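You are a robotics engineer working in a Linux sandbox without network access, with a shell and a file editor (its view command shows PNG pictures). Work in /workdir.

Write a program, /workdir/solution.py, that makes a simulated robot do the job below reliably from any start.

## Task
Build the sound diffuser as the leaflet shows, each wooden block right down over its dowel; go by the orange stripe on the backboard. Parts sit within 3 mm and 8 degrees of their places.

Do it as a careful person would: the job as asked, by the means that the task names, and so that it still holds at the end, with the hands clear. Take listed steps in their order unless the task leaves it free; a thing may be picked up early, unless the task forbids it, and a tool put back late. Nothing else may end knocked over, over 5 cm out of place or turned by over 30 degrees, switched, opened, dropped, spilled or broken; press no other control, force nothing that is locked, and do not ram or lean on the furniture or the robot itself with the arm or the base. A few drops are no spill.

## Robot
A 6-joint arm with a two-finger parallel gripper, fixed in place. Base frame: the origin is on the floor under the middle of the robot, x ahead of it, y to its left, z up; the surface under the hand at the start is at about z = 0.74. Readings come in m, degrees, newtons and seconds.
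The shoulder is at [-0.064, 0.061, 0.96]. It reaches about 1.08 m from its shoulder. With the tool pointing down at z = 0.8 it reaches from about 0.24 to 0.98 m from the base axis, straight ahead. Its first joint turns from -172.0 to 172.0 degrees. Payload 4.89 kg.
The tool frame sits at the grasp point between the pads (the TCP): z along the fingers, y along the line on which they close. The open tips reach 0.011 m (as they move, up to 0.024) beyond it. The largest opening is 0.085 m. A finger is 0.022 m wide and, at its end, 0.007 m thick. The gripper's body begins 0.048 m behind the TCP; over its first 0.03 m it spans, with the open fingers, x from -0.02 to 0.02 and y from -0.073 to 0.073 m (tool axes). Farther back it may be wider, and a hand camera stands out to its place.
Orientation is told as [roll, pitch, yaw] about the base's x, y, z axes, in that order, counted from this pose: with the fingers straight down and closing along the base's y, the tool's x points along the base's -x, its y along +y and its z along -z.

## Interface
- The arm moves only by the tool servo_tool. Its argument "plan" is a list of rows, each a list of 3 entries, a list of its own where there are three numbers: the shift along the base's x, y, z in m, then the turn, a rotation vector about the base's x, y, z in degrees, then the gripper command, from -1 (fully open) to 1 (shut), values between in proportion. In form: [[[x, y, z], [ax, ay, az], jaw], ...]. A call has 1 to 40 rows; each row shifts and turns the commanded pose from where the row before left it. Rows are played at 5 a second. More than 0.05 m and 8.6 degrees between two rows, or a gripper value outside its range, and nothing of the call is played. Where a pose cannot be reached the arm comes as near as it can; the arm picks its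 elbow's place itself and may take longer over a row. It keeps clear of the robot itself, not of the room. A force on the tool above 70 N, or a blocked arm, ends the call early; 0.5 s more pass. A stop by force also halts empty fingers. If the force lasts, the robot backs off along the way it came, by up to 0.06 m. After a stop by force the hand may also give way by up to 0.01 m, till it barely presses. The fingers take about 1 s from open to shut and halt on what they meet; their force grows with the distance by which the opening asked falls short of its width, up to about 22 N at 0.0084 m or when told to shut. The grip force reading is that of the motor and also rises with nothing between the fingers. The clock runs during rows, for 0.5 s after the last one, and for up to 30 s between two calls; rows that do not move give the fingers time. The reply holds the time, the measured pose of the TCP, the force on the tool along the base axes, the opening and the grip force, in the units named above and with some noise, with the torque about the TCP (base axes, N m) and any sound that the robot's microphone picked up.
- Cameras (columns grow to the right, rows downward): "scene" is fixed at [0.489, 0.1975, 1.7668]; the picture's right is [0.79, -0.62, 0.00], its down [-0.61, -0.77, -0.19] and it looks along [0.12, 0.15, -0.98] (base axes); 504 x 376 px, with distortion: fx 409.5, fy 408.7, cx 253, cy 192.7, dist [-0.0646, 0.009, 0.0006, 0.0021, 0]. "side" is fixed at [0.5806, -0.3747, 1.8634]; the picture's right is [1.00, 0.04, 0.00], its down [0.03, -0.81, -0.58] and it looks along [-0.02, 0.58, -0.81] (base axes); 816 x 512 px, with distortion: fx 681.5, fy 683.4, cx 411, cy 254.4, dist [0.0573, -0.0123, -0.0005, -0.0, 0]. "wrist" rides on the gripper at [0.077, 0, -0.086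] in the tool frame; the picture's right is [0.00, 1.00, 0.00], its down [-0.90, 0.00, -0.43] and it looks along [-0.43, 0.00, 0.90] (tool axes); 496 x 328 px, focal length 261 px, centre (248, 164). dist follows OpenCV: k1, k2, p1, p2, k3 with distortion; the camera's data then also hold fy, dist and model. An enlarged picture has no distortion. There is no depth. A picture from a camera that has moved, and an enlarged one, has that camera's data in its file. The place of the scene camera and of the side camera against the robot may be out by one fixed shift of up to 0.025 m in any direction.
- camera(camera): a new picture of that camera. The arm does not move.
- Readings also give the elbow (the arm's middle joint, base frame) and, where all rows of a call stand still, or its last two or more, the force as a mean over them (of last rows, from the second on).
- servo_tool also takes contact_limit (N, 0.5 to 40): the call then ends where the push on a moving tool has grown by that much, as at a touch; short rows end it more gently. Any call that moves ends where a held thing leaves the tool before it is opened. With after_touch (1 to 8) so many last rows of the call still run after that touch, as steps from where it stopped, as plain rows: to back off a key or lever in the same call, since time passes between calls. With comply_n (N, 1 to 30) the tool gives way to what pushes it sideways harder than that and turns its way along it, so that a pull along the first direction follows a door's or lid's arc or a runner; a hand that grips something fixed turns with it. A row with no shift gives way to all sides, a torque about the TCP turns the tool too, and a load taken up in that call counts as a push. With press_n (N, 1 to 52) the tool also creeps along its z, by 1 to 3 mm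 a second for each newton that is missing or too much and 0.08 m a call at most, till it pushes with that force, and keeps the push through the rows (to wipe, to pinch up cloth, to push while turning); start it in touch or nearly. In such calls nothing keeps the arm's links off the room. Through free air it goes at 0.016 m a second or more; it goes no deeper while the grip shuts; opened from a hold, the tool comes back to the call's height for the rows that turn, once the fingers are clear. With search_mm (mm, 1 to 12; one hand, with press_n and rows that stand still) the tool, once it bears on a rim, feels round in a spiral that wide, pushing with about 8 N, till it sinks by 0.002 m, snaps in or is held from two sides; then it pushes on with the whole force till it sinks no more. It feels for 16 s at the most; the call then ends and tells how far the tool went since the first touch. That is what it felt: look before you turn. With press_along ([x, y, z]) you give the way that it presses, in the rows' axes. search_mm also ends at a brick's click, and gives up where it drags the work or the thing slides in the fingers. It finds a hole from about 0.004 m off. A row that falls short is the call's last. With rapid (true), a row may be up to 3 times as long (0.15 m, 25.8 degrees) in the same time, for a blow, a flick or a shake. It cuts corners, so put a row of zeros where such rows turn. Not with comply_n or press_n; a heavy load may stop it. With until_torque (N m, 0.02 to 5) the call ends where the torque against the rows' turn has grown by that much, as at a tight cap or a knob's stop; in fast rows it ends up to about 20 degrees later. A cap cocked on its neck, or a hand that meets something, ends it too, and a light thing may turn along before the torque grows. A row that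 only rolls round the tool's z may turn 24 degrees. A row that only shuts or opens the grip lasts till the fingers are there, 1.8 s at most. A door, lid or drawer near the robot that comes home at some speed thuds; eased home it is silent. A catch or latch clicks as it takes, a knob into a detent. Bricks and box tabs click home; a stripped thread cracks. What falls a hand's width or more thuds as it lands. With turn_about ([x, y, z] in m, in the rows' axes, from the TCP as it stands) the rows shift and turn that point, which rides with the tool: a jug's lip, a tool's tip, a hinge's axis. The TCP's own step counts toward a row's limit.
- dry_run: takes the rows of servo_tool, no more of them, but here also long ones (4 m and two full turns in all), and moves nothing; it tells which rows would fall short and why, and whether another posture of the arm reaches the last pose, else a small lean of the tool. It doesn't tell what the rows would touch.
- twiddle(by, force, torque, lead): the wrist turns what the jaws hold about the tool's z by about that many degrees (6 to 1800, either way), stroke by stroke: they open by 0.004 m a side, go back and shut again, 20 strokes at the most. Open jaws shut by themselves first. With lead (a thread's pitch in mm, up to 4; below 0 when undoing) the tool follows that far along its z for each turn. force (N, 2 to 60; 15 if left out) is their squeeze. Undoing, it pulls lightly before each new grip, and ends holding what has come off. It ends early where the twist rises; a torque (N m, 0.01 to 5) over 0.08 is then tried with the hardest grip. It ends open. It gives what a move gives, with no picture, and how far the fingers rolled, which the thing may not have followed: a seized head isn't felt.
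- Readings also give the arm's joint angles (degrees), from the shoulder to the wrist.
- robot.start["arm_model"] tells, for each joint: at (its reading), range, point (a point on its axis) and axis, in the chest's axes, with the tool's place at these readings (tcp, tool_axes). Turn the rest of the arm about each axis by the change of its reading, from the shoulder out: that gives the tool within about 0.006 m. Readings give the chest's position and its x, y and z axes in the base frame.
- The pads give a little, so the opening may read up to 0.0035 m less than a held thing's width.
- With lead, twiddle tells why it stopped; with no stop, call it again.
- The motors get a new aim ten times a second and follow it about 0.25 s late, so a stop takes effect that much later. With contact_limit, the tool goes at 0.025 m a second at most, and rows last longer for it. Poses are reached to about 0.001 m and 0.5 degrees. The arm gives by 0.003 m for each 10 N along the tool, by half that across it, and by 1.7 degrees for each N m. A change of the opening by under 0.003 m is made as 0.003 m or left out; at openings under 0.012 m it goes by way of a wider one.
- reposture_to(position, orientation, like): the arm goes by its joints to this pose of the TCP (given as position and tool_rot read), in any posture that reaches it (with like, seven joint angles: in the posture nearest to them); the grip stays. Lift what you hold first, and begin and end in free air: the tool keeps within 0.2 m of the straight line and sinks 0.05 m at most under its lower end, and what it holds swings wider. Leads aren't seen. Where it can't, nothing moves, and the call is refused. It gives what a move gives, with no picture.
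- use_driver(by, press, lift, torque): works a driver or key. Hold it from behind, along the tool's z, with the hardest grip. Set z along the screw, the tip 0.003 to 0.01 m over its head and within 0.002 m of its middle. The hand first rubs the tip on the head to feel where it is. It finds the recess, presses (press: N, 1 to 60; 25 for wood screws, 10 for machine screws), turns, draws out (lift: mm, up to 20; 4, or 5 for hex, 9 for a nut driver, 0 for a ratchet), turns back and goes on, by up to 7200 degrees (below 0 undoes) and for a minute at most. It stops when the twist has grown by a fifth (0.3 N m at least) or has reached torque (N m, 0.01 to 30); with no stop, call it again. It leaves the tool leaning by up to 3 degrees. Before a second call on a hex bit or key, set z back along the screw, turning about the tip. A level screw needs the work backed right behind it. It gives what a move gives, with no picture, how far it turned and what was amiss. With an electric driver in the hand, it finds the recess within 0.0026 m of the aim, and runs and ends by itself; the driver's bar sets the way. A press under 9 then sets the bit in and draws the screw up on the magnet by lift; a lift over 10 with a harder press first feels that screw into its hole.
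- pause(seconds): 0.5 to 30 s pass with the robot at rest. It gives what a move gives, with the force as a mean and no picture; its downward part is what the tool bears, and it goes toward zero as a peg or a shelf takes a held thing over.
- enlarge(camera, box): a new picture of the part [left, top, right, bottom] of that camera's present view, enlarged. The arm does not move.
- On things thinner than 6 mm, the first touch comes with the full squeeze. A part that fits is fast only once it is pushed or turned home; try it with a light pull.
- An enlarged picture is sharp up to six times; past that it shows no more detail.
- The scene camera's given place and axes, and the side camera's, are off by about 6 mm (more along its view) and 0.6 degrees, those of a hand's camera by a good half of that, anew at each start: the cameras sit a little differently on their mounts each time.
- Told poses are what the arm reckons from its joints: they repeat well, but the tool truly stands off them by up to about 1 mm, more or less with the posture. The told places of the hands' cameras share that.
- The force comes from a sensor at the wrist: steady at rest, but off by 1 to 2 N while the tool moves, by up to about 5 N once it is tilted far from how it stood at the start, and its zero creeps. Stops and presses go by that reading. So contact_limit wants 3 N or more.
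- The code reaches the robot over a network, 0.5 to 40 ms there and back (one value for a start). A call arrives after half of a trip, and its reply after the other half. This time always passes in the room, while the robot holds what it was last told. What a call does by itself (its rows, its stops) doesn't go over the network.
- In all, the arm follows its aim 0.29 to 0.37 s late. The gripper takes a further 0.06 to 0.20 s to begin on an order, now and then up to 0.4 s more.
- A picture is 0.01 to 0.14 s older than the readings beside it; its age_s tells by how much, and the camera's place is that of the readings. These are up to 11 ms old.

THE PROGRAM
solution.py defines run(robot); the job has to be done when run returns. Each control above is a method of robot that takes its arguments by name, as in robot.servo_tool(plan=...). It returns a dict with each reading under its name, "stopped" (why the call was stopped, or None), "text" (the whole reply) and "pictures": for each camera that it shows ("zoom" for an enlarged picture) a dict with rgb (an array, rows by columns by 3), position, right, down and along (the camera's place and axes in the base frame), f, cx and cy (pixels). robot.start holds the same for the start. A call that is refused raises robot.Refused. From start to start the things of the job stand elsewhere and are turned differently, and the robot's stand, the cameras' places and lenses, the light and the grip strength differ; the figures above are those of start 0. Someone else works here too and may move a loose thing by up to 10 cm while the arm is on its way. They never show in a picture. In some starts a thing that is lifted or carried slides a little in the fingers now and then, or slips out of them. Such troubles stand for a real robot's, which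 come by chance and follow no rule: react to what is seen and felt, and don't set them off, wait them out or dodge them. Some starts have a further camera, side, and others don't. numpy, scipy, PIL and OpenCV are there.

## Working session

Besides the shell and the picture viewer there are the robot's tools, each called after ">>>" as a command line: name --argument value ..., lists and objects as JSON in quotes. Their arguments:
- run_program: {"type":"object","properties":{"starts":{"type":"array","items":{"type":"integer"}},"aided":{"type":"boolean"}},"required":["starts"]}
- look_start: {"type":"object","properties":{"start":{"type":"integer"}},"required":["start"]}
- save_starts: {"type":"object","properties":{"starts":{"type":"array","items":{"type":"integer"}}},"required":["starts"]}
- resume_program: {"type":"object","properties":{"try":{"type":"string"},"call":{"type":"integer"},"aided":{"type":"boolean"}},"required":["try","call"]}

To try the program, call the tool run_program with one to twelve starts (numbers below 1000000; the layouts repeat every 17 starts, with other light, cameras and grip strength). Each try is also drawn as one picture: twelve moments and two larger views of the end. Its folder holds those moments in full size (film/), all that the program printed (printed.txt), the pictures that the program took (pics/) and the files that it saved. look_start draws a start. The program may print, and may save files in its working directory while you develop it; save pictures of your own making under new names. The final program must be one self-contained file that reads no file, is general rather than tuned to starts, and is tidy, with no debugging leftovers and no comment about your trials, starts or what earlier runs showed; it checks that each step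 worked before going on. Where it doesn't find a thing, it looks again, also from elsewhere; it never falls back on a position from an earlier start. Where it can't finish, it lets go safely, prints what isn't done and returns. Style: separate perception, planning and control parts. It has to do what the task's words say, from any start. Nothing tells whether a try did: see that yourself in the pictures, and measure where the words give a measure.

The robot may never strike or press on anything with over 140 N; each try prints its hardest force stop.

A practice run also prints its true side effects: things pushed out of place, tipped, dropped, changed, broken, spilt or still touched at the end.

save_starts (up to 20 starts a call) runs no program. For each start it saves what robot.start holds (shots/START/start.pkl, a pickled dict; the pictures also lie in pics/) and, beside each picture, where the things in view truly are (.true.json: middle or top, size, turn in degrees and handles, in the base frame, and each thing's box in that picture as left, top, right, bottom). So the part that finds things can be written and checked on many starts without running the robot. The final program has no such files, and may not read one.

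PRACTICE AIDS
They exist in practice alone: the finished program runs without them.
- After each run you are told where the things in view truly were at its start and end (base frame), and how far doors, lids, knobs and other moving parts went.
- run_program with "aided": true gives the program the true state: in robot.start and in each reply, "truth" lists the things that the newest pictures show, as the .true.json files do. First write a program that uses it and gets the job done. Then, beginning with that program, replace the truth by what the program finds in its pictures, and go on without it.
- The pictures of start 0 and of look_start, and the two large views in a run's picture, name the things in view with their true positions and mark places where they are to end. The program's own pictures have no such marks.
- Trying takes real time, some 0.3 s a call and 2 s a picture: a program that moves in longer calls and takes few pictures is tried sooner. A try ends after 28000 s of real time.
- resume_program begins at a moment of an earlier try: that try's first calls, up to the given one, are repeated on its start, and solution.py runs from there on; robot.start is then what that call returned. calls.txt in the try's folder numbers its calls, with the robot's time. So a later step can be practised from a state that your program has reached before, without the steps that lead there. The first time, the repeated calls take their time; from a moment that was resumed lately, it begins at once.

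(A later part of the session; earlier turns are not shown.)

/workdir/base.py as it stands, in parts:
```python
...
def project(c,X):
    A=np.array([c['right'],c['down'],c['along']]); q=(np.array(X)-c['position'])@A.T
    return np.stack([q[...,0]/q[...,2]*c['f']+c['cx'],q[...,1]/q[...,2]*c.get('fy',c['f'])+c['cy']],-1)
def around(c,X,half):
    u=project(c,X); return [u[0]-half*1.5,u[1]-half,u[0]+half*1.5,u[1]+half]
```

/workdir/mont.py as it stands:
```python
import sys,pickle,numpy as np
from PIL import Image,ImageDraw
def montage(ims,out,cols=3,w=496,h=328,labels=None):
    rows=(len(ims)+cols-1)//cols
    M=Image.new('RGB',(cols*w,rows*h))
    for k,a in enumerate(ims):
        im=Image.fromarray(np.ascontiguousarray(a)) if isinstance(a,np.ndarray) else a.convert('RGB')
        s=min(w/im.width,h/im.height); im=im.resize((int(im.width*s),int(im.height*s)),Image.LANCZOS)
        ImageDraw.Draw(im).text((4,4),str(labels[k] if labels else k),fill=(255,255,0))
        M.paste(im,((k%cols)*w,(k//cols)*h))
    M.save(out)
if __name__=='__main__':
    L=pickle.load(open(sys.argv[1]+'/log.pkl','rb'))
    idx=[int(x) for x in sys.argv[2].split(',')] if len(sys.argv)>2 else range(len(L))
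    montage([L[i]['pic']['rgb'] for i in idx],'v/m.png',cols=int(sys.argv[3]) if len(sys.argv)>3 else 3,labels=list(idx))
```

>>> run_program --starts '[0,1,2,3,4,5]' --aided true

```text
start 0: the program crashed; ended at 2 s after 4 calls; force stops 0; side effects: none; picture: runs/007_start0/film.png
truly, at the start (base frame, m): diffuser backboard middle [0.621, 0.412, 0.766], turned -44.0 degrees; diffuser block middle [0.458, 0.437, 0.763], turned 134.0 degrees; diffuser block middle [0.719, 0.16, 0.763], turned -34.0 degrees; diffuser block middle [0.783, 0.14, 0.763], turned -43.0 degrees; diffuser block middle [0.358, 0.563, 0.776], turned 61.0 degrees; diffuser block middle [0.368, 0.459, 0.761], turned -179.0 degrees; diffuser block middle [0.649, 0.215, 0.776], turned 84.0 degrees; diffuser block middle [0.558, 0.574, 0.776], turned -83.0 degrees; diffuser block middle [0.746, 0.224, 0.776], turned 128.0 degrees; diffuser block middle [0.848, 0.232, 0.788], turned 94.0 degrees; diffuser block middle [0.422, 0.63, 0.788], turned 43.0 degrees; diffuser block middle [0.465, 0.578, 0.788], turned -46.0 degrees; diffuser block middle [0.735, 0.314, 0.788], turned -46.0 degrees; diffuser block middle [0.853, 0.323, 0.801], turned -42.0 degrees; diffuser block middle [0.895, 0.278, 0.801], turned -33.0 degrees; diffuser block middle [0.472, 0.697, 0.801], turned -43.0 degrees
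truly, at the end (base frame, m): diffuser backboard middle [0.621, 0.412, 0.766], turned -44.0 degrees; diffuser block middle [0.458, 0.437, 0.763], turned 134.0 degrees; diffuser block middle [0.719, 0.16, 0.763], turned -34.0 degrees; diffuser block middle [0.783, 0.14, 0.763], turned -43.0 degrees; diffuser block middle [0.358, 0.563, 0.776], turned 61.0 degrees; diffuser block middle [0.368, 0.459, 0.761], turned -179.0 degrees; diffuser block middle [0.649, 0.215, 0.776], turned 84.0 degrees; diffuser block middle [0.558, 0.574, 0.776], turned -83.0 degrees; diffuser block middle [0.746, 0.224, 0.776], turned 128.0 degrees; diffuser block middle [0.848, 0.232, 0.788], turned 94.0 degrees; diffuser block middle [0.422, 0.63, 0.788], turned 43.0 degrees; diffuser block middle [0.465, 0.578, 0.788], turned -46.0 degrees; diffuser block middle [0.735, 0.314, 0.788], turned -46.0 degrees; diffuser block middle [0.853, 0.323, 0.801], turned -42.0 degrees; diffuser block middle [0.895, 0.278, 0.801], turned -33.0 degrees; diffuser block middle [0.472, 0.697, 0.801], turned -43.0 degrees
Traceback (most recent call last):
  File "solution.py", line 50, in run
    a.pic('scene',around(s,B+[0.2,0.15,0.05],75),tag='sceneleaf')
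    ~~~~~^^^^^^^^^^^^^^^^^^^^^^^^^^^^^^^^^^^^^^^^^^^^^^^^^^^^^^^^
  File "solution.py", line 32, in pic
    r=s.r.camera(camera=cam) if box is None else s.r.enlarge(camera=cam,box=[int(v) for v in box])
                                                 ~~~~~~~~~~~^^^^^^^^^^^^^^^^^^^^^^^^^^^^^^^^^^^^^^
Refused: -1 is not a number from 0 to 376

start 1: the program ran to its end; ended at 69 s after 46 calls; force stops 0; side effects: none; picture: runs/007_start1/film.png
truly, at the start (base frame, m): diffuser backboard middle [0.667, 0.354, 0.766], turned 136.0 degrees; diffuser block middle [0.393, 0.361, 0.76], turned 170.0 degrees; diffuser block middle [0.699, 0.097, 0.763], turned -102.0 degrees; diffuser block middle [0.774, 0.025, 0.763], turned 53.0 degrees; diffuser block middle [0.349, 0.499, 0.776], turned -42.0 degrees; diffuser block middle [0.404, 0.444, 0.763], turned -38.0 degrees; diffuser block middle [0.634, 0.141, 0.776], turned 165.0 degrees; diffuser block middle [0.524, 0.471, 0.776], turned 101.0 degrees; diffuser block middle [0.819, 0.193, 0.776], turned 142.0 degrees; diffuser block middle [0.846, 0.13, 0.788], turned -54.0 degrees; diffuser block middle [0.413, 0.563, 0.788], turned -51.0 degrees; diffuser block middle [0.453, 0.492, 0.788], turned -65.0 degrees; diffuser block middle [0.732, 0.227, 0.788], turned 21.0 degrees; diffuser block middle [0.854, 0.249, 0.801], turned -43.0 degrees; diffuser block middle [0.935, 0.192, 0.801], turned 95.0 degrees; diffuser block middle [0.446, 0.627, 0.801], turned 174.0 degrees
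truly, at the end (base frame, m): diffuser backboard middle [0.667, 0.354, 0.766], turned 136.0 degrees; diffuser block middle [0.393, 0.361, 0.76], turned 170.0 degrees; diffuser block middle [0.699, 0.097, 0.763], turned -102.0 degrees; diffuser block middle [0.774, 0.025, 0.763], turned 53.0 degrees; diffuser block middle [0.349, 0.499, 0.776], turned -42.0 degrees; diffuser block middle [0.404, 0.444, 0.763], turned -38.0 degrees; diffuser block middle [0.634, 0.141, 0.776], turned 165.0 degrees; diffuser block middle [0.524, 0.471, 0.776], turned 101.0 degrees; diffuser block middle [0.819, 0.193, 0.776], turned 142.0 degrees; diffuser block middle [0.846, 0.13, 0.788], turned -54.0 degrees; diffuser block middle [0.413, 0.563, 0.788], turned -51.0 degrees; diffuser block middle [0.453, 0.492, 0.788], turned -65.0 degrees; diffuser block middle [0.732, 0.227, 0.788], turned 21.0 degrees; diffuser block middle [0.854, 0.249, 0.801], turned -43.0 degrees; diffuser block middle [0.935, 0.192, 0.801], turned 95.0 degrees; diffuser block middle [0.446, 0.627, 0.801], turned 174.0 degrees

start 2: the program crashed; ended at 1 s after 4 calls; force stops 0; side effects: none; picture: runs/007_start2/film.png
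truly, at the start (base frame, m): diffuser backboard middle [0.658, 0.517, 0.766], turned -45.0 degrees; diffuser block middle [0.528, 0.573, 0.763], turned -49.0 degrees; diffuser block middle [0.721, 0.29, 0.763], turned 15.0 degrees; diffuser block middle [0.824, 0.262, 0.763], turned 66.0 degrees; diffuser block middle [0.375, 0.618, 0.776], turned -84.0 degrees; diffuser block middle [0.415, 0.557, 0.761], turned 78.0 degrees; diffuser block middle [0.664, 0.325, 0.776], turned -72.0 degrees; diffuser block middle [0.569, 0.655, 0.776], turned -102.0 degrees; diffuser block middle [0.826, 0.362, 0.776], turned -49.0 degrees; diffuser block middle [0.881, 0.307, 0.788], turned -54.0 degrees; diffuser block middle [0.435, 0.691, 0.788], turned 128.0 degrees; diffuser block middle [0.517, 0.704, 0.788], turned -145.0 degrees; diffuser block middle [0.785, 0.434, 0.788], turned 67.0 degrees; diffuser block middle [0.907, 0.434, 0.801], turned 89.0 degrees; diffuser block middle [0.945, 0.371, 0.801], turned -46.0 degrees; diffuser block middle [0.495, 0.817, 0.801], turned 2.0 degrees
truly, at the end (base frame, m): diffuser backboard middle [0.658, 0.517, 0.766], turned -45.0 degrees; diffuser block middle [0.528, 0.573, 0.763], turned -49.0 degrees; diffuser block middle [0.721, 0.29, 0.763], turned 15.0 degrees; diffuser block middle [0.824, 0.262, 0.763], turned 66.0 degrees; diffuser block middle [0.375, 0.618, 0.776], turned -84.0 degrees; diffuser block middle [0.415, 0.557, 0.761], turned 78.0 degrees; diffuser block middle [0.664, 0.325, 0.776], turned -72.0 degrees; diffuser block middle [0.569, 0.655, 0.776], turned -102.0 degrees; diffuser block middle [0.826, 0.362, 0.776], turned -49.0 degrees; diffuser block middle [0.881, 0.307, 0.788], turned -54.0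 degrees; diffuser block middle [0.435, 0.691, 0.788], turned 128.0 degrees; diffuser block middle [0.517, 0.704, 0.788], turned -145.0 degrees; diffuser block middle [0.785, 0.434, 0.788], turned 67.0 degrees; diffuser block middle [0.907, 0.434, 0.801], turned 89.0 degrees; diffuser block middle [0.945, 0.371, 0.801], turned -46.0 degrees; diffuser block middle [0.495, 0.817, 0.801], turned 2.0 degrees
Traceback (most recent call last):
  File "solution.py", line 50, in run
    a.pic('scene',around(s,B+[0.2,0.15,0.05],75),tag='sceneleaf')
    ~~~~~^^^^^^^^^^^^^^^^^^^^^^^^^^^^^^^^^^^^^^^^^^^^^^^^^^^^^^^^
  File "solution.py", line 32, in pic
    r=s.r.camera(camera=cam) if box is None else s.r.enlarge(camera=cam,box=[int(v) for v in box])
                                                 ~~~~~~~~~~~^^^^^^^^^^^^^^^^^^^^^^^^^^^^^^^^^^^^^^
Refused: 529 is not a number from 0 to 504

start 3: the program ran to its end; ended at 67 s after 46 calls; force stops 0; side effects: none; picture: runs/007_start3/film.png
truly, at the start (base frame, m): diffuser backboard middle [0.693, 0.482, 0.766], turned -45.0 degrees; diffuser block middle [0.507, 0.496, 0.763], turned 179.0 degrees; diffuser block middle [0.788, 0.224, 0.763], turned -65.0 degrees; diffuser block middle [0.831, 0.176, 0.763], turned -69.0 degrees; diffuser block middle [0.42, 0.641, 0.776], turned -42.0 degrees; diffuser block middle [0.439, 0.565, 0.763], turned -69.0 degrees; diffuser block middle [0.677, 0.243, 0.759], turned 32.0 degrees; diffuser block middle [0.564, 0.591, 0.776], turned 177.0 degrees; diffuser block middle [0.811, 0.326, 0.776], turned 67.0 degrees; diffuser block middle [0.848, 0.255, 0.788], turned -150.0 degrees; diffuser block middle [0.473, 0.709, 0.788], turned 166.0 degrees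; diffuser block middle [0.539, 0.649, 0.788], turned -47.0 degrees; diffuser block middle [0.828, 0.418, 0.788], turned 63.0 degrees; diffuser block middle [0.925, 0.391, 0.801], turned -43.0 degrees; diffuser block middle [0.942, 0.328, 0.801], turned -129.0 degrees; diffuser block middle [0.509, 0.764, 0.801], turned 35.0 degrees
truly, at the end (base frame, m): diffuser backboard middle [0.693, 0.482, 0.766], turned -45.0 degrees; diffuser block middle [0.507, 0.496, 0.763], turned 179.0 degrees; diffuser block middle [0.788, 0.224, 0.763], turned -65.0 degrees; diffuser block middle [0.831, 0.176, 0.763], turned -69.0 degrees; diffuser block middle [0.42, 0.641, 0.776], turned -42.0 degrees; diffuser block middle [0.439, 0.565, 0.763], turned -69.0 degrees; diffuser block middle [0.677, 0.243, 0.759], turned 32.0 degrees; diffuser block middle [0.564, 0.591, 0.776], turned 177.0 degrees; diffuser block middle [0.811, 0.326, 0.776], turned 67.0 degrees; diffuser block middle [0.848, 0.255, 0.788], turned -150.0 degrees; diffuser block middle [0.473, 0.709, 0.788], turned 166.0 degrees; diffuser block middle [0.539, 0.649, 0.788], turned -47.0 degrees; diffuser block middle [0.828, 0.418, 0.788], turned 63.0 degrees; diffuser block middle [0.925, 0.391, 0.801], turned -43.0 degrees; diffuser block middle [0.942, 0.328, 0.801], turned -129.0 degrees; diffuser block middle [0.509, 0.764, 0.801], turned 35.0 degrees

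start 4: the program ran to its end; ended at 70 s after 46 calls; force stops 0; side effects: none; picture: runs/007_start4/film.png
truly, at the start (base frame, m): diffuser backboard middle [0.591, 0.512, 0.766], turned -45.0 degrees; diffuser block middle [0.382, 0.515, 0.76], turned -141.0 degrees; diffuser block middle [0.656, 0.258, 0.763], turned -126.0 degrees; diffuser block middle [0.751, 0.238, 0.763], turned -43.0 degrees; diffuser block middle [0.318, 0.705, 0.776], turned -87.0 degrees; diffuser block middle [0.369, 0.586, 0.763], turned -44.0 degrees; diffuser block middle [0.657, 0.344, 0.776], turned -161.0 degrees; diffuser block middle [0.514, 0.651, 0.776], turned 5.0 degrees; diffuser block middle [0.759, 0.357, 0.776], turned -49.0 degrees; diffuser block middle [0.814, 0.302, 0.788], turned -54.0 degrees; diffuser block middle [0.381, 0.734, 0.788], turned -51.0 degrees; diffuser block middle [0.437, 0.679, 0.788], turned -47.0 degrees; diffuser block middle [0.728, 0.45, 0.788], turned 144.0 degrees; diffuser block middle [0.802, 0.402, 0.801], turned 113.0 degrees; diffuser block middle [0.877, 0.356, 0.801], turned -36.0 degrees; diffuser block middle [0.437, 0.804, 0.801], turned 143.0 degrees
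truly, at the end (base frame, m): diffuser backboard middle [0.591, 0.512, 0.766], turned -45.0 degrees; diffuser block middle [0.382, 0.515, 0.76], turned -141.0 degrees; diffuser block middle [0.656, 0.258, 0.763], turned -126.0 degrees; diffuser block middle [0.751, 0.238, 0.763], turned -43.0 degrees; diffuser block middle [0.318, 0.705, 0.776], turned -87.0 degrees; diffuser block middle [0.369, 0.586, 0.763], turned -44.0 degrees; diffuser block middle [0.657, 0.344, 0.776], turned -161.0 degrees; diffuser block middle [0.514, 0.651, 0.776], turned 5.0 degrees; diffuser block middle [0.759, 0.357, 0.776], turned -49.0 degrees; diffuser block middle [0.814, 0.302, 0.788], turned -54.0 degrees; diffuser block middle [0.381, 0.734, 0.788], turned -51.0 degrees; diffuser block middle [0.437, 0.679, 0.788], turned -47.0 degrees; diffuser block middle [0.728, 0.45, 0.788], turned 144.0 degrees; diffuser block middle [0.802, 0.402, 0.801], turned 113.0 degrees; diffuser block middle [0.877, 0.356, 0.801], turned -36.0 degrees; diffuser block middle [0.437, 0.804, 0.801], turned 143.0 degrees

start 5: the program crashed; ended at 2 s after 4 calls; force stops 0; side effects: none; picture: runs/007_start5/film.png
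truly, at the start (base frame, m): diffuser backboard middle [0.597, 0.456, 0.766], turned -135.0 degrees; diffuser block middle [0.404, 0.482, 0.763], turned -155.0 degrees; diffuser block middle [0.701, 0.211, 0.763], turned -132.0 degrees; diffuser block middle [0.681, 0.14, 0.759], turned 145.0 degrees; diffuser block middle [0.314, 0.605, 0.776], turned -42.0 degrees; diffuser block middle [0.31, 0.514, 0.76], turned 164.0 degrees; diffuser block middle [0.648, 0.251, 0.776], turned 167.0 degrees; diffuser block middle [0.468, 0.545, 0.776], turned -93.0 degrees; diffuser block middle [0.724, 0.268, 0.776], turned -51.0 degrees; diffuser block middle [0.823, 0.224, 0.788], turned -8.0 degrees; diffuser block middle [0.377, 0.669, 0.788], turned -51.0 degrees; diffuser block middle [0.433, 0.614, 0.788], turned -47.0 degrees; diffuser block middle [0.727, 0.35, 0.788], turned 121.0 degrees; diffuser block middle [0.819, 0.355, 0.801], turned -43.0 degrees; diffuser block middle [0.874, 0.3, 0.801], turned -46.0 degrees; diffuser block middle [0.454, 0.74, 0.801], turned 91.0 degrees
truly, at the end (base frame, m): diffuser backboard middle [0.597, 0.456, 0.766], turned -135.0 degrees; diffuser block middle [0.404, 0.482, 0.763], turned -155.0 degrees; diffuser block middle [0.701, 0.211, 0.763], turned -132.0 degrees; diffuser block middle [0.681, 0.14, 0.759], turned 145.0 degrees; diffuser block middle [0.314, 0.605, 0.776], turned -42.0 degrees; diffuser block middle [0.31, 0.514, 0.76], turned 164.0 degrees; diffuser block middle [0.648, 0.251, 0.776], turned 167.0 degrees; diffuser block middle [0.468, 0.545, 0.776], turned -93.0 degrees; diffuser block middle [0.724, 0.268, 0.776], turned -51.0 degrees; diffuser block middle [0.823, 0.224, 0.788], turned -8.0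 degrees; diffuser block middle [0.377, 0.669, 0.788], turned -51.0 degrees; diffuser block middle [0.433, 0.614, 0.788], turned -47.0 degrees; diffuser block middle [0.727, 0.35, 0.788], turned 121.0 degrees; diffuser block middle [0.819, 0.355, 0.801], turned -43.0 degrees; diffuser block middle [0.874, 0.3, 0.801], turned -46.0 degrees; diffuser block middle [0.454, 0.74, 0.801], turned 91.0 degrees
Traceback (most recent call last):
  File "solution.py", line 50, in run
    a.pic('scene',around(s,B+[0.2,0.15,0.05],75),tag='sceneleaf')
    ~~~~~^^^^^^^^^^^^^^^^^^^^^^^^^^^^^^^^^^^^^^^^^^^^^^^^^^^^^^^^
  File "solution.py", line 32, in pic
    r=s.r.camera(camera=cam) if box is None else s.r.enlarge(camera=cam,box=[int(v) for v in box])
                                                 ~~~~~~~~~~~^^^^^^^^^^^^^^^^^^^^^^^^^^^^^^^^^^^^^^
Refused: -16 is not a number from 0 to 376
```

```bash
cd /workdir
python3 - <<'E'
for f in('base.py','solution.py'):
    s=open(f).read()
    s=s.replace("u=project(c,X); return","u=project(c,X); h,w=c['rgb'].shape[:2]; u=np.clip(u,[half*1.5,half],[w-half*1.5,h-half]); return")
    open(f,'w').write(s)
E
```

```text
(no output)
```

>>> run_program --starts '[0,2,5,6,7,10,11,13,14,16]' --aided true

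```text
start 0: the program ran to its end; ended at 69 s after 46 calls; force stops 0; side effects: none; picture: runs/008_start0/film.png
truly, at the start (base frame, m): diffuser backboard middle [0.621, 0.412, 0.766], turned -44.0 degrees; diffuser block middle [0.458, 0.437, 0.763], turned 134.0 degrees; diffuser block middle [0.719, 0.16, 0.763], turned -34.0 degrees; diffuser block middle [0.783, 0.14, 0.763], turned -43.0 degrees; diffuser block middle [0.358, 0.563, 0.776], turned 61.0 degrees; diffuser block middle [0.368, 0.459, 0.761], turned -179.0 degrees; diffuser block middle [0.649, 0.215, 0.776], turned 84.0 degrees; diffuser block middle [0.558, 0.574, 0.776], turned -83.0 degrees; diffuser block middle [0.746, 0.224, 0.776], turned 128.0 degrees; diffuser block middle [0.848, 0.232, 0.788], turned 94.0 degrees; diffuser block middle [0.422, 0.63, 0.788], turned 43.0 degrees; diffuser block middle [0.465, 0.578, 0.788], turned -46.0 degrees; diffuser block middle [0.735, 0.314, 0.788], turned -46.0 degrees; diffuser block middle [0.853, 0.323, 0.801], turned -42.0 degrees; diffuser block middle [0.895, 0.278, 0.801], turned -33.0 degrees; diffuser block middle [0.472, 0.697, 0.801], turned -43.0 degrees
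truly, at the end (base frame, m): diffuser backboard middle [0.621, 0.412, 0.766], turned -44.0 degrees; diffuser block middle [0.458, 0.437, 0.763], turned 134.0 degrees; diffuser block middle [0.719, 0.16, 0.763], turned -34.0 degrees; diffuser block middle [0.783, 0.14, 0.763], turned -43.0 degrees; diffuser block middle [0.358, 0.563, 0.776], turned 61.0 degrees; diffuser block middle [0.368, 0.459, 0.761], turned -179.0 degrees; diffuser block middle [0.649, 0.215, 0.776], turned 84.0 degrees; diffuser block middle [0.558, 0.574, 0.776], turned -83.0 degrees; diffuser block middle [0.746, 0.224, 0.776], turned 128.0 degrees; diffuser block middle [0.848, 0.232, 0.788], turned 94.0 degrees; diffuser block middle [0.422, 0.63, 0.788], turned 43.0 degrees; diffuser block middle [0.465, 0.578, 0.788], turned -46.0 degrees; diffuser block middle [0.735, 0.314, 0.788], turned -46.0 degrees; diffuser block middle [0.853, 0.323, 0.801], turned -42.0 degrees; diffuser block middle [0.895, 0.278, 0.801], turned -33.0 degrees; diffuser block middle [0.472, 0.697, 0.801], turned -43.0 degrees

start 2: the program ran to its end; ended at 67 s after 46 calls; force stops 0; side effects: none; picture: runs/008_start2/film.png
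truly, at the start (base frame, m): diffuser backboard middle [0.658, 0.517, 0.766], turned -45.0 degrees; diffuser block middle [0.528, 0.573, 0.763], turned -49.0 degrees; diffuser block middle [0.721, 0.29, 0.763], turned 15.0 degrees; diffuser block middle [0.824, 0.262, 0.763], turned 66.0 degrees; diffuser block middle [0.375, 0.618, 0.776], turned -84.0 degrees; diffuser block middle [0.415, 0.557, 0.761], turned 78.0 degrees; diffuser block middle [0.664, 0.325, 0.776], turned -72.0 degrees; diffuser block middle [0.569, 0.655, 0.776], turned -102.0 degrees; diffuser block middle [0.826, 0.362, 0.776], turned -49.0 degrees; diffuser block middle [0.881, 0.307, 0.788], turned -54.0 degrees; diffuser block middle [0.435, 0.691, 0.788], turned 128.0 degrees; diffuser block middle [0.517, 0.704, 0.788], turned -145.0 degrees; diffuser block middle [0.785, 0.434, 0.788], turned 67.0 degrees; diffuser block middle [0.907, 0.434, 0.801], turned 89.0 degrees; diffuser block middle [0.945, 0.371, 0.801], turned -46.0 degrees; diffuser block middle [0.495, 0.817, 0.801], turned 2.0 degrees
truly, at the end (base frame, m): diffuser backboard middle [0.658, 0.517, 0.766], turned -45.0 degrees; diffuser block middle [0.528, 0.573, 0.763], turned -49.0 degrees; diffuser block middle [0.721, 0.29, 0.763], turned 15.0 degrees; diffuser block middle [0.824, 0.262, 0.763], turned 66.0 degrees; diffuser block middle [0.375, 0.618, 0.776], turned -84.0 degrees; diffuser block middle [0.415, 0.557, 0.761], turned 78.0 degrees; diffuser block middle [0.664, 0.325, 0.776], turned -72.0 degrees; diffuser block middle [0.569, 0.655, 0.776], turned -102.0 degrees; diffuser block middle [0.826, 0.362, 0.776], turned -49.0 degrees; diffuser block middle [0.881, 0.307, 0.788], turned -54.0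 degrees; diffuser block middle [0.435, 0.691, 0.788], turned 128.0 degrees; diffuser block middle [0.517, 0.704, 0.788], turned -145.0 degrees; diffuser block middle [0.785, 0.434, 0.788], turned 67.0 degrees; diffuser block middle [0.907, 0.434, 0.801], turned 89.0 degrees; diffuser block middle [0.945, 0.371, 0.801], turned -46.0 degrees; diffuser block middle [0.495, 0.817, 0.801], turned 2.0 degrees

start 5: the program ran to its end; ended at 73 s after 50 calls; force stops 0; side effects: none; picture: runs/008_start5/film.png
truly, at the start (base frame, m): diffuser backboard middle [0.597, 0.456, 0.766], turned -135.0 degrees; diffuser block middle [0.404, 0.482, 0.763], turned -155.0 degrees; diffuser block middle [0.701, 0.211, 0.763], turned -132.0 degrees; diffuser block middle [0.681, 0.14, 0.759], turned 145.0 degrees; diffuser block middle [0.314, 0.605, 0.776], turned -42.0 degrees; diffuser block middle [0.31, 0.514, 0.76], turned 164.0 degrees; diffuser block middle [0.648, 0.251, 0.776], turned 167.0 degrees; diffuser block middle [0.468, 0.545, 0.776], turned -93.0 degrees; diffuser block middle [0.724, 0.268, 0.776], turned -51.0 degrees; diffuser block middle [0.823, 0.224, 0.788], turned -8.0 degrees; diffuser block middle [0.377, 0.669, 0.788], turned -51.0 degrees; diffuser block middle [0.433, 0.614, 0.788], turned -47.0 degrees; diffuser block middle [0.727, 0.35, 0.788], turned 121.0 degrees; diffuser block middle [0.819, 0.355, 0.801], turned -43.0 degrees; diffuser block middle [0.874, 0.3, 0.801], turned -46.0 degrees; diffuser block middle [0.454, 0.74, 0.801], turned 91.0 degrees
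truly, at the end (base frame, m): diffuser backboard middle [0.597, 0.456, 0.766], turned -135.0 degrees; diffuser block middle [0.404, 0.482, 0.763], turned -155.0 degrees; diffuser block middle [0.701, 0.211, 0.763], turned -132.0 degrees; diffuser block middle [0.681, 0.14, 0.759], turned 145.0 degrees; diffuser block middle [0.314, 0.605, 0.776], turned -42.0 degrees; diffuser block middle [0.31, 0.514, 0.76], turned 164.0 degrees; diffuser block middle [0.648, 0.251, 0.776], turned 167.0 degrees; diffuser block middle [0.468, 0.545, 0.776], turned -93.0 degrees; diffuser block middle [0.724, 0.268, 0.776], turned -51.0 degrees; diffuser block middle [0.823, 0.224, 0.788], turned -8.0 degrees; diffuser block middle [0.377, 0.669, 0.788], turned -51.0 degrees; diffuser block middle [0.433, 0.614, 0.788], turned -47.0 degrees; diffuser block middle [0.727, 0.35, 0.788], turned 121.0 degrees; diffuser block middle [0.819, 0.355, 0.801], turned -43.0 degrees; diffuser block middle [0.874, 0.3, 0.801], turned -46.0 degrees; diffuser block middle [0.454, 0.74, 0.801], turned 91.0 degrees

start 6: the program ran to its end; ended at 73 s after 50 calls; force stops 0; side effects: none; picture: runs/008_start6/film.png
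truly, at the start (base frame, m): diffuser backboard middle [0.658, 0.446, 0.766], turned -45.0 degrees; diffuser block middle [0.483, 0.511, 0.763], turned -62.0 degrees; diffuser block middle [0.715, 0.184, 0.76], turned 53.0 degrees; diffuser block middle [0.817, 0.173, 0.763], turned -43.0 degrees; diffuser block middle [0.384, 0.605, 0.776], turned -42.0 degrees; diffuser block middle [0.38, 0.51, 0.759], turned -31.0 degrees; diffuser block middle [0.702, 0.263, 0.776], turned 2.0 degrees; diffuser block middle [0.561, 0.573, 0.776], turned -103.0 degrees; diffuser block middle [0.797, 0.236, 0.776], turned 66.0 degrees; diffuser block middle [0.865, 0.267, 0.788], turned -146.0 degrees; diffuser block middle [0.458, 0.7, 0.788], turned -53.0 degrees; diffuser block middle [0.457, 0.586, 0.788], turned 9.0 degrees; diffuser block middle [0.771, 0.347, 0.788], turned -47.0 degrees; diffuser block middle [0.877, 0.347, 0.801], turned -41.0 degrees; diffuser block middle [0.943, 0.282, 0.801], turned 15.0 degrees; diffuser block middle [0.512, 0.733, 0.801], turned -43.0 degrees
truly, at the end (base frame, m): diffuser backboard middle [0.658, 0.446, 0.766], turned -45.0 degrees; diffuser block middle [0.483, 0.511, 0.763], turned -62.0 degrees; diffuser block middle [0.715, 0.184, 0.76], turned 53.0 degrees; diffuser block middle [0.817, 0.173, 0.763], turned -43.0 degrees; diffuser block middle [0.384, 0.605, 0.776], turned -42.0 degrees; diffuser block middle [0.38, 0.51, 0.759], turned -31.0 degrees; diffuser block middle [0.702, 0.263, 0.776], turned 2.0 degrees; diffuser block middle [0.561, 0.573, 0.776], turned -103.0 degrees; diffuser block middle [0.797, 0.236, 0.776], turned 66.0 degrees; diffuser block middle [0.865, 0.267, 0.788], turned -146.0 degrees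; diffuser block middle [0.458, 0.7, 0.788], turned -53.0 degrees; diffuser block middle [0.457, 0.586, 0.788], turned 9.0 degrees; diffuser block middle [0.771, 0.347, 0.788], turned -47.0 degrees; diffuser block middle [0.877, 0.347, 0.801], turned -41.0 degrees; diffuser block middle [0.943, 0.282, 0.801], turned 15.0 degrees; diffuser block middle [0.512, 0.733, 0.801], turned -43.0 degrees

start 7: the program ran to its end; ended at 68 s after 46 calls; force stops 0; side effects: none; picture: runs/008_start7/film.png
truly, at the start (base frame, m): diffuser backboard middle [0.693, 0.482, 0.766], turned -45.0 degrees; diffuser block middle [0.51, 0.516, 0.763], turned 114.0 degrees; diffuser block middle [0.814, 0.314, 0.763], turned 15.0 degrees; diffuser block middle [0.834, 0.221, 0.763], turned -147.0 degrees; diffuser block middle [0.452, 0.644, 0.776], turned -127.0 degrees; diffuser block middle [0.488, 0.601, 0.763], turned -47.0 degrees; diffuser block middle [0.705, 0.212, 0.759], turned 66.0 degrees; diffuser block middle [0.597, 0.607, 0.776], turned -4.0 degrees; diffuser block middle [0.892, 0.343, 0.776], turned 130.0 degrees; diffuser block middle [0.92, 0.247, 0.788], turned 172.0 degrees; diffuser block middle [0.512, 0.718, 0.788], turned 114.0 degrees; diffuser block middle [0.539, 0.649, 0.788], turned -47.0 degrees; diffuser block middle [0.821, 0.423, 0.788], turned 133.0 degrees; diffuser block middle [0.925, 0.391, 0.801], turned -43.0 degrees; diffuser block middle [0.972, 0.307, 0.801], turned -138.0 degrees; diffuser block middle [0.547, 0.768, 0.801], turned -43.0 degrees
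truly, at the end (base frame, m): diffuser backboard middle [0.693, 0.482, 0.766], turned -45.0 degrees; diffuser block middle [0.51, 0.516, 0.763], turned 114.0 degrees; diffuser block middle [0.814, 0.314, 0.763], turned 15.0 degrees; diffuser block middle [0.834, 0.221, 0.763], turned -147.0 degrees; diffuser block middle [0.452, 0.644, 0.776], turned -127.0 degrees; diffuser block middle [0.488, 0.601, 0.763], turned -47.0 degrees; diffuser block middle [0.705, 0.212, 0.759], turned 66.0 degrees; diffuser block middle [0.597, 0.607, 0.776], turned -4.0 degrees; diffuser block middle [0.892, 0.343, 0.776], turned 130.0 degrees; diffuser block middle [0.92, 0.247, 0.788], turned 172.0 degrees; diffuser block middle [0.512, 0.718, 0.788], turned 114.0 degrees; diffuser block middle [0.539, 0.649, 0.788], turned -47.0 degrees; diffuser block middle [0.821, 0.423, 0.788], turned 133.0 degrees; diffuser block middle [0.925, 0.391, 0.801], turned -43.0 degrees; diffuser block middle [0.972, 0.307, 0.801], turned -138.0 degrees; diffuser block middle [0.547, 0.768, 0.801], turned -43.0 degrees

start 10: the program ran to its end; ended at 62 s after 42 calls; force stops 0; side effects: none; picture: runs/008_start10/film.png
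truly, at the start (base frame, m): diffuser backboard middle [0.623, 0.411, 0.766], turned -45.0 degrees; diffuser block middle [0.46, 0.46, 0.763], turned -49.0 degrees; diffuser block middle [0.727, 0.192, 0.763], turned -43.0 degrees; diffuser block middle [0.753, 0.139, 0.763], turned -123.0 degrees; diffuser block middle [0.366, 0.581, 0.776], turned -32.0 degrees; diffuser block middle [0.404, 0.515, 0.763], turned -38.0 degrees; diffuser block middle [0.675, 0.233, 0.776], turned 142.0 degrees; diffuser block middle [0.541, 0.555, 0.776], turned -132.0 degrees; diffuser block middle [0.779, 0.25, 0.776], turned -126.0 degrees; diffuser block middle [0.829, 0.181, 0.788], turned -140.0 degrees; diffuser block middle [0.431, 0.663, 0.788], turned -42.0 degrees; diffuser block middle [0.492, 0.594, 0.788], turned 16.0 degrees; diffuser block middle [0.712, 0.312, 0.788], turned -91.0 degrees; diffuser block middle [0.834, 0.303, 0.801], turned -139.0 degrees; diffuser block middle [0.885, 0.249, 0.801], turned -33.0 degrees; diffuser block middle [0.492, 0.689, 0.801], turned 107.0 degrees
truly, at the end (base frame, m): diffuser backboard middle [0.623, 0.411, 0.766], turned -45.0 degrees; diffuser block middle [0.46, 0.46, 0.763], turned -49.0 degrees; diffuser block middle [0.727, 0.192, 0.763], turned -43.0 degrees; diffuser block middle [0.753, 0.139, 0.763], turned -123.0 degrees; diffuser block middle [0.366, 0.581, 0.776], turned -32.0 degrees; diffuser block middle [0.404, 0.515, 0.763], turned -38.0 degrees; diffuser block middle [0.675, 0.233, 0.776], turned 142.0 degrees; diffuser block middle [0.541, 0.555, 0.776], turned -132.0 degrees; diffuser block middle [0.779, 0.25, 0.776], turned -126.0 degrees; diffuser block middle [0.829, 0.181, 0.788], turned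 -140.0 degrees; diffuser block middle [0.431, 0.663, 0.788], turned -42.0 degrees; diffuser block middle [0.492, 0.594, 0.788], turned 16.0 degrees; diffuser block middle [0.712, 0.312, 0.788], turned -91.0 degrees; diffuser block middle [0.834, 0.303, 0.801], turned -139.0 degrees; diffuser block middle [0.885, 0.249, 0.801], turned -33.0 degrees; diffuser block middle [0.492, 0.689, 0.801], turned 107.0 degrees

start 11: the program ran to its end; ended at 65 s after 46 calls; force stops 0; side effects: none; picture: runs/008_start11/film.png
truly, at the start (base frame, m): diffuser backboard middle [0.517, 0.446, 0.766], turned -45.0 degrees; diffuser block middle [0.339, 0.418, 0.76], turned -46.0 degrees; diffuser block middle [0.637, 0.247, 0.763], turned -178.0 degrees; diffuser block middle [0.64, 0.157, 0.763], turned -76.0 degrees; diffuser block middle [0.227, 0.621, 0.776], turned -133.0 degrees; diffuser block middle [0.283, 0.502, 0.763], turned -130.0 degrees; diffuser block middle [0.566, 0.283, 0.776], turned -51.0 degrees; diffuser block middle [0.417, 0.559, 0.776], turned -47.0 degrees; diffuser block middle [0.684, 0.292, 0.776], turned -49.0 degrees; diffuser block middle [0.711, 0.225, 0.788], turned 168.0 degrees; diffuser block middle [0.272, 0.66, 0.788], turned 120.0 degrees; diffuser block middle [0.344, 0.578, 0.788], turned 92.0 degrees; diffuser block middle [0.612, 0.344, 0.788], turned -16.0 degrees; diffuser block middle [0.748, 0.355, 0.801], turned -43.0 degrees; diffuser block middle [0.799, 0.313, 0.801], turned 140.0 degrees; diffuser block middle [0.36, 0.713, 0.801], turned 168.0 degrees
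truly, at the end (base frame, m): diffuser backboard middle [0.517, 0.446, 0.766], turned -45.0 degrees; diffuser block middle [0.339, 0.418, 0.76], turned -46.0 degrees; diffuser block middle [0.637, 0.247, 0.763], turned -178.0 degrees; diffuser block middle [0.64, 0.157, 0.763], turned -76.0 degrees; diffuser block middle [0.227, 0.621, 0.776], turned -133.0 degrees; diffuser block middle [0.283, 0.502, 0.763], turned -130.0 degrees; diffuser block middle [0.566, 0.283, 0.776], turned -51.0 degrees; diffuser block middle [0.417, 0.559, 0.776], turned -47.0 degrees; diffuser block middle [0.684, 0.292, 0.776], turned -49.0 degrees; diffuser block middle [0.711, 0.225, 0.788], turned 168.0 degrees; diffuser block middle [0.272, 0.66, 0.788], turned 120.0 degrees; diffuser block middle [0.344, 0.578, 0.788], turned 92.0 degrees; diffuser block middle [0.612, 0.344, 0.788], turned -16.0 degrees; diffuser block middle [0.748, 0.355, 0.801], turned -43.0 degrees; diffuser block middle [0.799, 0.313, 0.801], turned 140.0 degrees; diffuser block middle [0.36, 0.713, 0.801], turned 168.0 degrees

start 13: the program ran to its end; ended at 63 s after 46 calls; force stops 0; side effects: none; picture: runs/008_start13/film.png
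truly, at the start (base frame, m): diffuser backboard middle [0.729, 0.446, 0.766], turned -45.0 degrees; diffuser block middle [0.568, 0.472, 0.763], turned 30.0 degrees; diffuser block middle [0.762, 0.198, 0.759], turned -129.0 degrees; diffuser block middle [0.828, 0.161, 0.763], turned -92.0 degrees; diffuser block middle [0.432, 0.552, 0.776], turned 43.0 degrees; diffuser block middle [0.506, 0.533, 0.763], turned 137.0 degrees; diffuser block middle [0.788, 0.299, 0.776], turned 121.0 degrees; diffuser block middle [0.629, 0.559, 0.776], turned -47.0 degrees; diffuser block middle [0.867, 0.252, 0.776], turned -151.0 degrees; diffuser block middle [0.936, 0.192, 0.788], turned 63.0 degrees; diffuser block middle [0.496, 0.647, 0.788], turned 15.0 degrees; diffuser block middle [0.574, 0.614, 0.788], turned -47.0 degrees; diffuser block middle [0.839, 0.371, 0.788], turned -166.0 degrees; diffuser block middle [0.938, 0.315, 0.801], turned 160.0 degrees; diffuser block middle [1.015, 0.3, 0.801], turned -46.0 degrees; diffuser block middle [0.583, 0.733, 0.801], turned -43.0 degrees
truly, at the end (base frame, m): diffuser backboard middle [0.729, 0.446, 0.766], turned -45.0 degrees; diffuser block middle [0.568, 0.472, 0.763], turned 30.0 degrees; diffuser block middle [0.762, 0.198, 0.759], turned -129.0 degrees; diffuser block middle [0.828, 0.161, 0.763], turned -92.0 degrees; diffuser block middle [0.432, 0.552, 0.776], turned 43.0 degrees; diffuser block middle [0.506, 0.533, 0.763], turned 137.0 degrees; diffuser block middle [0.788, 0.299, 0.776], turned 121.0 degrees; diffuser block middle [0.629, 0.559, 0.776], turned -47.0 degrees; diffuser block middle [0.867, 0.252, 0.776], turned -151.0 degrees; diffuser block middle [0.936, 0.192, 0.788], turned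 63.0 degrees; diffuser block middle [0.496, 0.647, 0.788], turned 15.0 degrees; diffuser block middle [0.574, 0.614, 0.788], turned -47.0 degrees; diffuser block middle [0.839, 0.371, 0.788], turned -166.0 degrees; diffuser block middle [0.938, 0.315, 0.801], turned 160.0 degrees; diffuser block middle [1.015, 0.3, 0.801], turned -46.0 degrees; diffuser block middle [0.583, 0.733, 0.801], turned -43.0 degrees

start 14: the program ran to its end; ended at 69 s after 46 calls; force stops 0; side effects: none; picture: runs/008_start14/film.png
truly, at the start (base frame, m): diffuser backboard middle [0.588, 0.446, 0.766], turned -45.0 degrees; diffuser block middle [0.441, 0.484, 0.763], turned 134.0 degrees; diffuser block middle [0.699, 0.27, 0.763], turned 89.0 degrees; diffuser block middle [0.725, 0.151, 0.763], turned 88.0 degrees; diffuser block middle [0.354, 0.591, 0.776], turned 46.0 degrees; diffuser block middle [0.336, 0.493, 0.761], turned -8.0 degrees; diffuser block middle [0.607, 0.26, 0.776], turned -148.0 degrees; diffuser block middle [0.515, 0.566, 0.776], turned -76.0 degrees; diffuser block middle [0.767, 0.247, 0.776], turned 42.0 degrees; diffuser block middle [0.837, 0.257, 0.788], turned 128.0 degrees; diffuser block middle [0.37, 0.663, 0.788], turned 65.0 degrees; diffuser block middle [0.433, 0.614, 0.788], turned -47.0 degrees; diffuser block middle [0.747, 0.401, 0.788], turned 73.0 degrees; diffuser block middle [0.819, 0.355, 0.801], turned -43.0 degrees; diffuser block middle [0.874, 0.3, 0.801], turned -46.0 degrees; diffuser block middle [0.445, 0.762, 0.801], turned -167.0 degrees
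truly, at the end (base frame, m): diffuser backboard middle [0.588, 0.446, 0.766], turned -45.0 degrees; diffuser block middle [0.441, 0.484, 0.763], turned 134.0 degrees; diffuser block middle [0.699, 0.27, 0.763], turned 89.0 degrees; diffuser block middle [0.354, 0.591, 0.776], turned 46.0 degrees; diffuser block middle [0.336, 0.493, 0.761], turned -8.0 degrees; diffuser block middle [0.607, 0.26, 0.776], turned -148.0 degrees; diffuser block middle [0.515, 0.566, 0.776], turned -76.0 degrees; diffuser block middle [0.767, 0.247, 0.776], turned 42.0 degrees; diffuser block middle [0.837, 0.257, 0.788], turned 128.0 degrees; diffuser block middle [0.37, 0.663, 0.788], turned 65.0 degrees; diffuser block middle [0.433, 0.614, 0.788], turned -47.0 degrees; diffuser block middle [0.747, 0.401, 0.788], turned 73.0 degrees; diffuser block middle [0.819, 0.355, 0.801], turned -43.0 degrees; diffuser block middle [0.874, 0.3, 0.801], turned -46.0 degrees; diffuser block middle [0.445, 0.762, 0.801], turned -167.0 degrees; diffuser block middle [0.488, 0.693, 0.801], turned -91.0 degrees

start 16: the program ran to its end; ended at 59 s after 42 calls; force stops 0; side effects: none; picture: runs/008_start16/film.png
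truly, at the start (base frame, m): diffuser backboard middle [0.512, 0.443, 0.766], turned -43.0 degrees; diffuser block middle [0.363, 0.514, 0.763], turned -139.0 degrees; diffuser block middle [0.655, 0.228, 0.763], turned 145.0 degrees; diffuser block middle [0.703, 0.197, 0.763], turned 48.0 degrees; diffuser block middle [0.234, 0.594, 0.776], turned -41.0 degrees; diffuser block middle [0.323, 0.577, 0.763], turned 133.0 degrees; diffuser block middle [0.579, 0.27, 0.776], turned -57.0 degrees; diffuser block middle [0.409, 0.552, 0.776], turned -46.0 degrees; diffuser block middle [0.684, 0.293, 0.776], turned -47.0 degrees; diffuser block middle [0.741, 0.239, 0.788], turned -52.0 degrees; diffuser block middle [0.32, 0.669, 0.788], turned 171.0 degrees; diffuser block middle [0.37, 0.632, 0.788], turned 48.0 degrees; diffuser block middle [0.682, 0.395, 0.788], turned -79.0 degrees; diffuser block middle [0.766, 0.371, 0.801], turned -20.0 degrees; diffuser block middle [0.802, 0.305, 0.801], turned -44.0 degrees; diffuser block middle [0.37, 0.714, 0.801], turned 43.0 degrees
truly, at the end (base frame, m): diffuser backboard middle [0.512, 0.443, 0.766], turned -43.0 degrees; diffuser block middle [0.363, 0.514, 0.763], turned -139.0 degrees; diffuser block middle [0.655, 0.228, 0.763], turned 145.0 degrees; diffuser block middle [0.703, 0.197, 0.763], turned 48.0 degrees; diffuser block middle [0.234, 0.594, 0.776], turned -41.0 degrees; diffuser block middle [0.323, 0.577, 0.763], turned 133.0 degrees; diffuser block middle [0.579, 0.27, 0.776], turned -57.0 degrees; diffuser block middle [0.409, 0.552, 0.776], turned -46.0 degrees; diffuser block middle [0.684, 0.293, 0.776], turned -47.0 degrees; diffuser block middle [0.741, 0.239, 0.788], turned -52.0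 degrees; diffuser block middle [0.32, 0.669, 0.788], turned 171.0 degrees; diffuser block middle [0.37, 0.632, 0.788], turned 48.0 degrees; diffuser block middle [0.682, 0.395, 0.788], turned -79.0 degrees; diffuser block middle [0.766, 0.371, 0.801], turned -20.0 degrees; diffuser block middle [0.802, 0.305, 0.801], turned -44.0 degrees; diffuser block middle [0.37, 0.714, 0.801], turned 43.0 degrees
```

```bash
cd /workdir; ls runs; python3 - <<'E'
import glob,pickle,os
from mont import montage
ims=[];lab=[]
for d in sorted(glob.glob('runs/00[78]*')):
    if not os.path.exists(d+'/log.pkl'): continue
    L=pickle.load(open(d+'/log.pkl','rb'))
    ims.append([l for l in L if l['tag']=='survey'][1]['pic']['rgb']); lab.append(d[5:])
montage(ims[:12],'v/m.png',cols=3,labels=lab)
E
```

```text
002_start0
003_start3
004_start3
005_start10
006_start8
007_start0
007_start1
007_start2
007_start3
007_start4
007_start5
008_start0
008_start10
008_start11
008_start13
008_start14
008_start16
008_start2
008_start5
008_start6
008_start7
```

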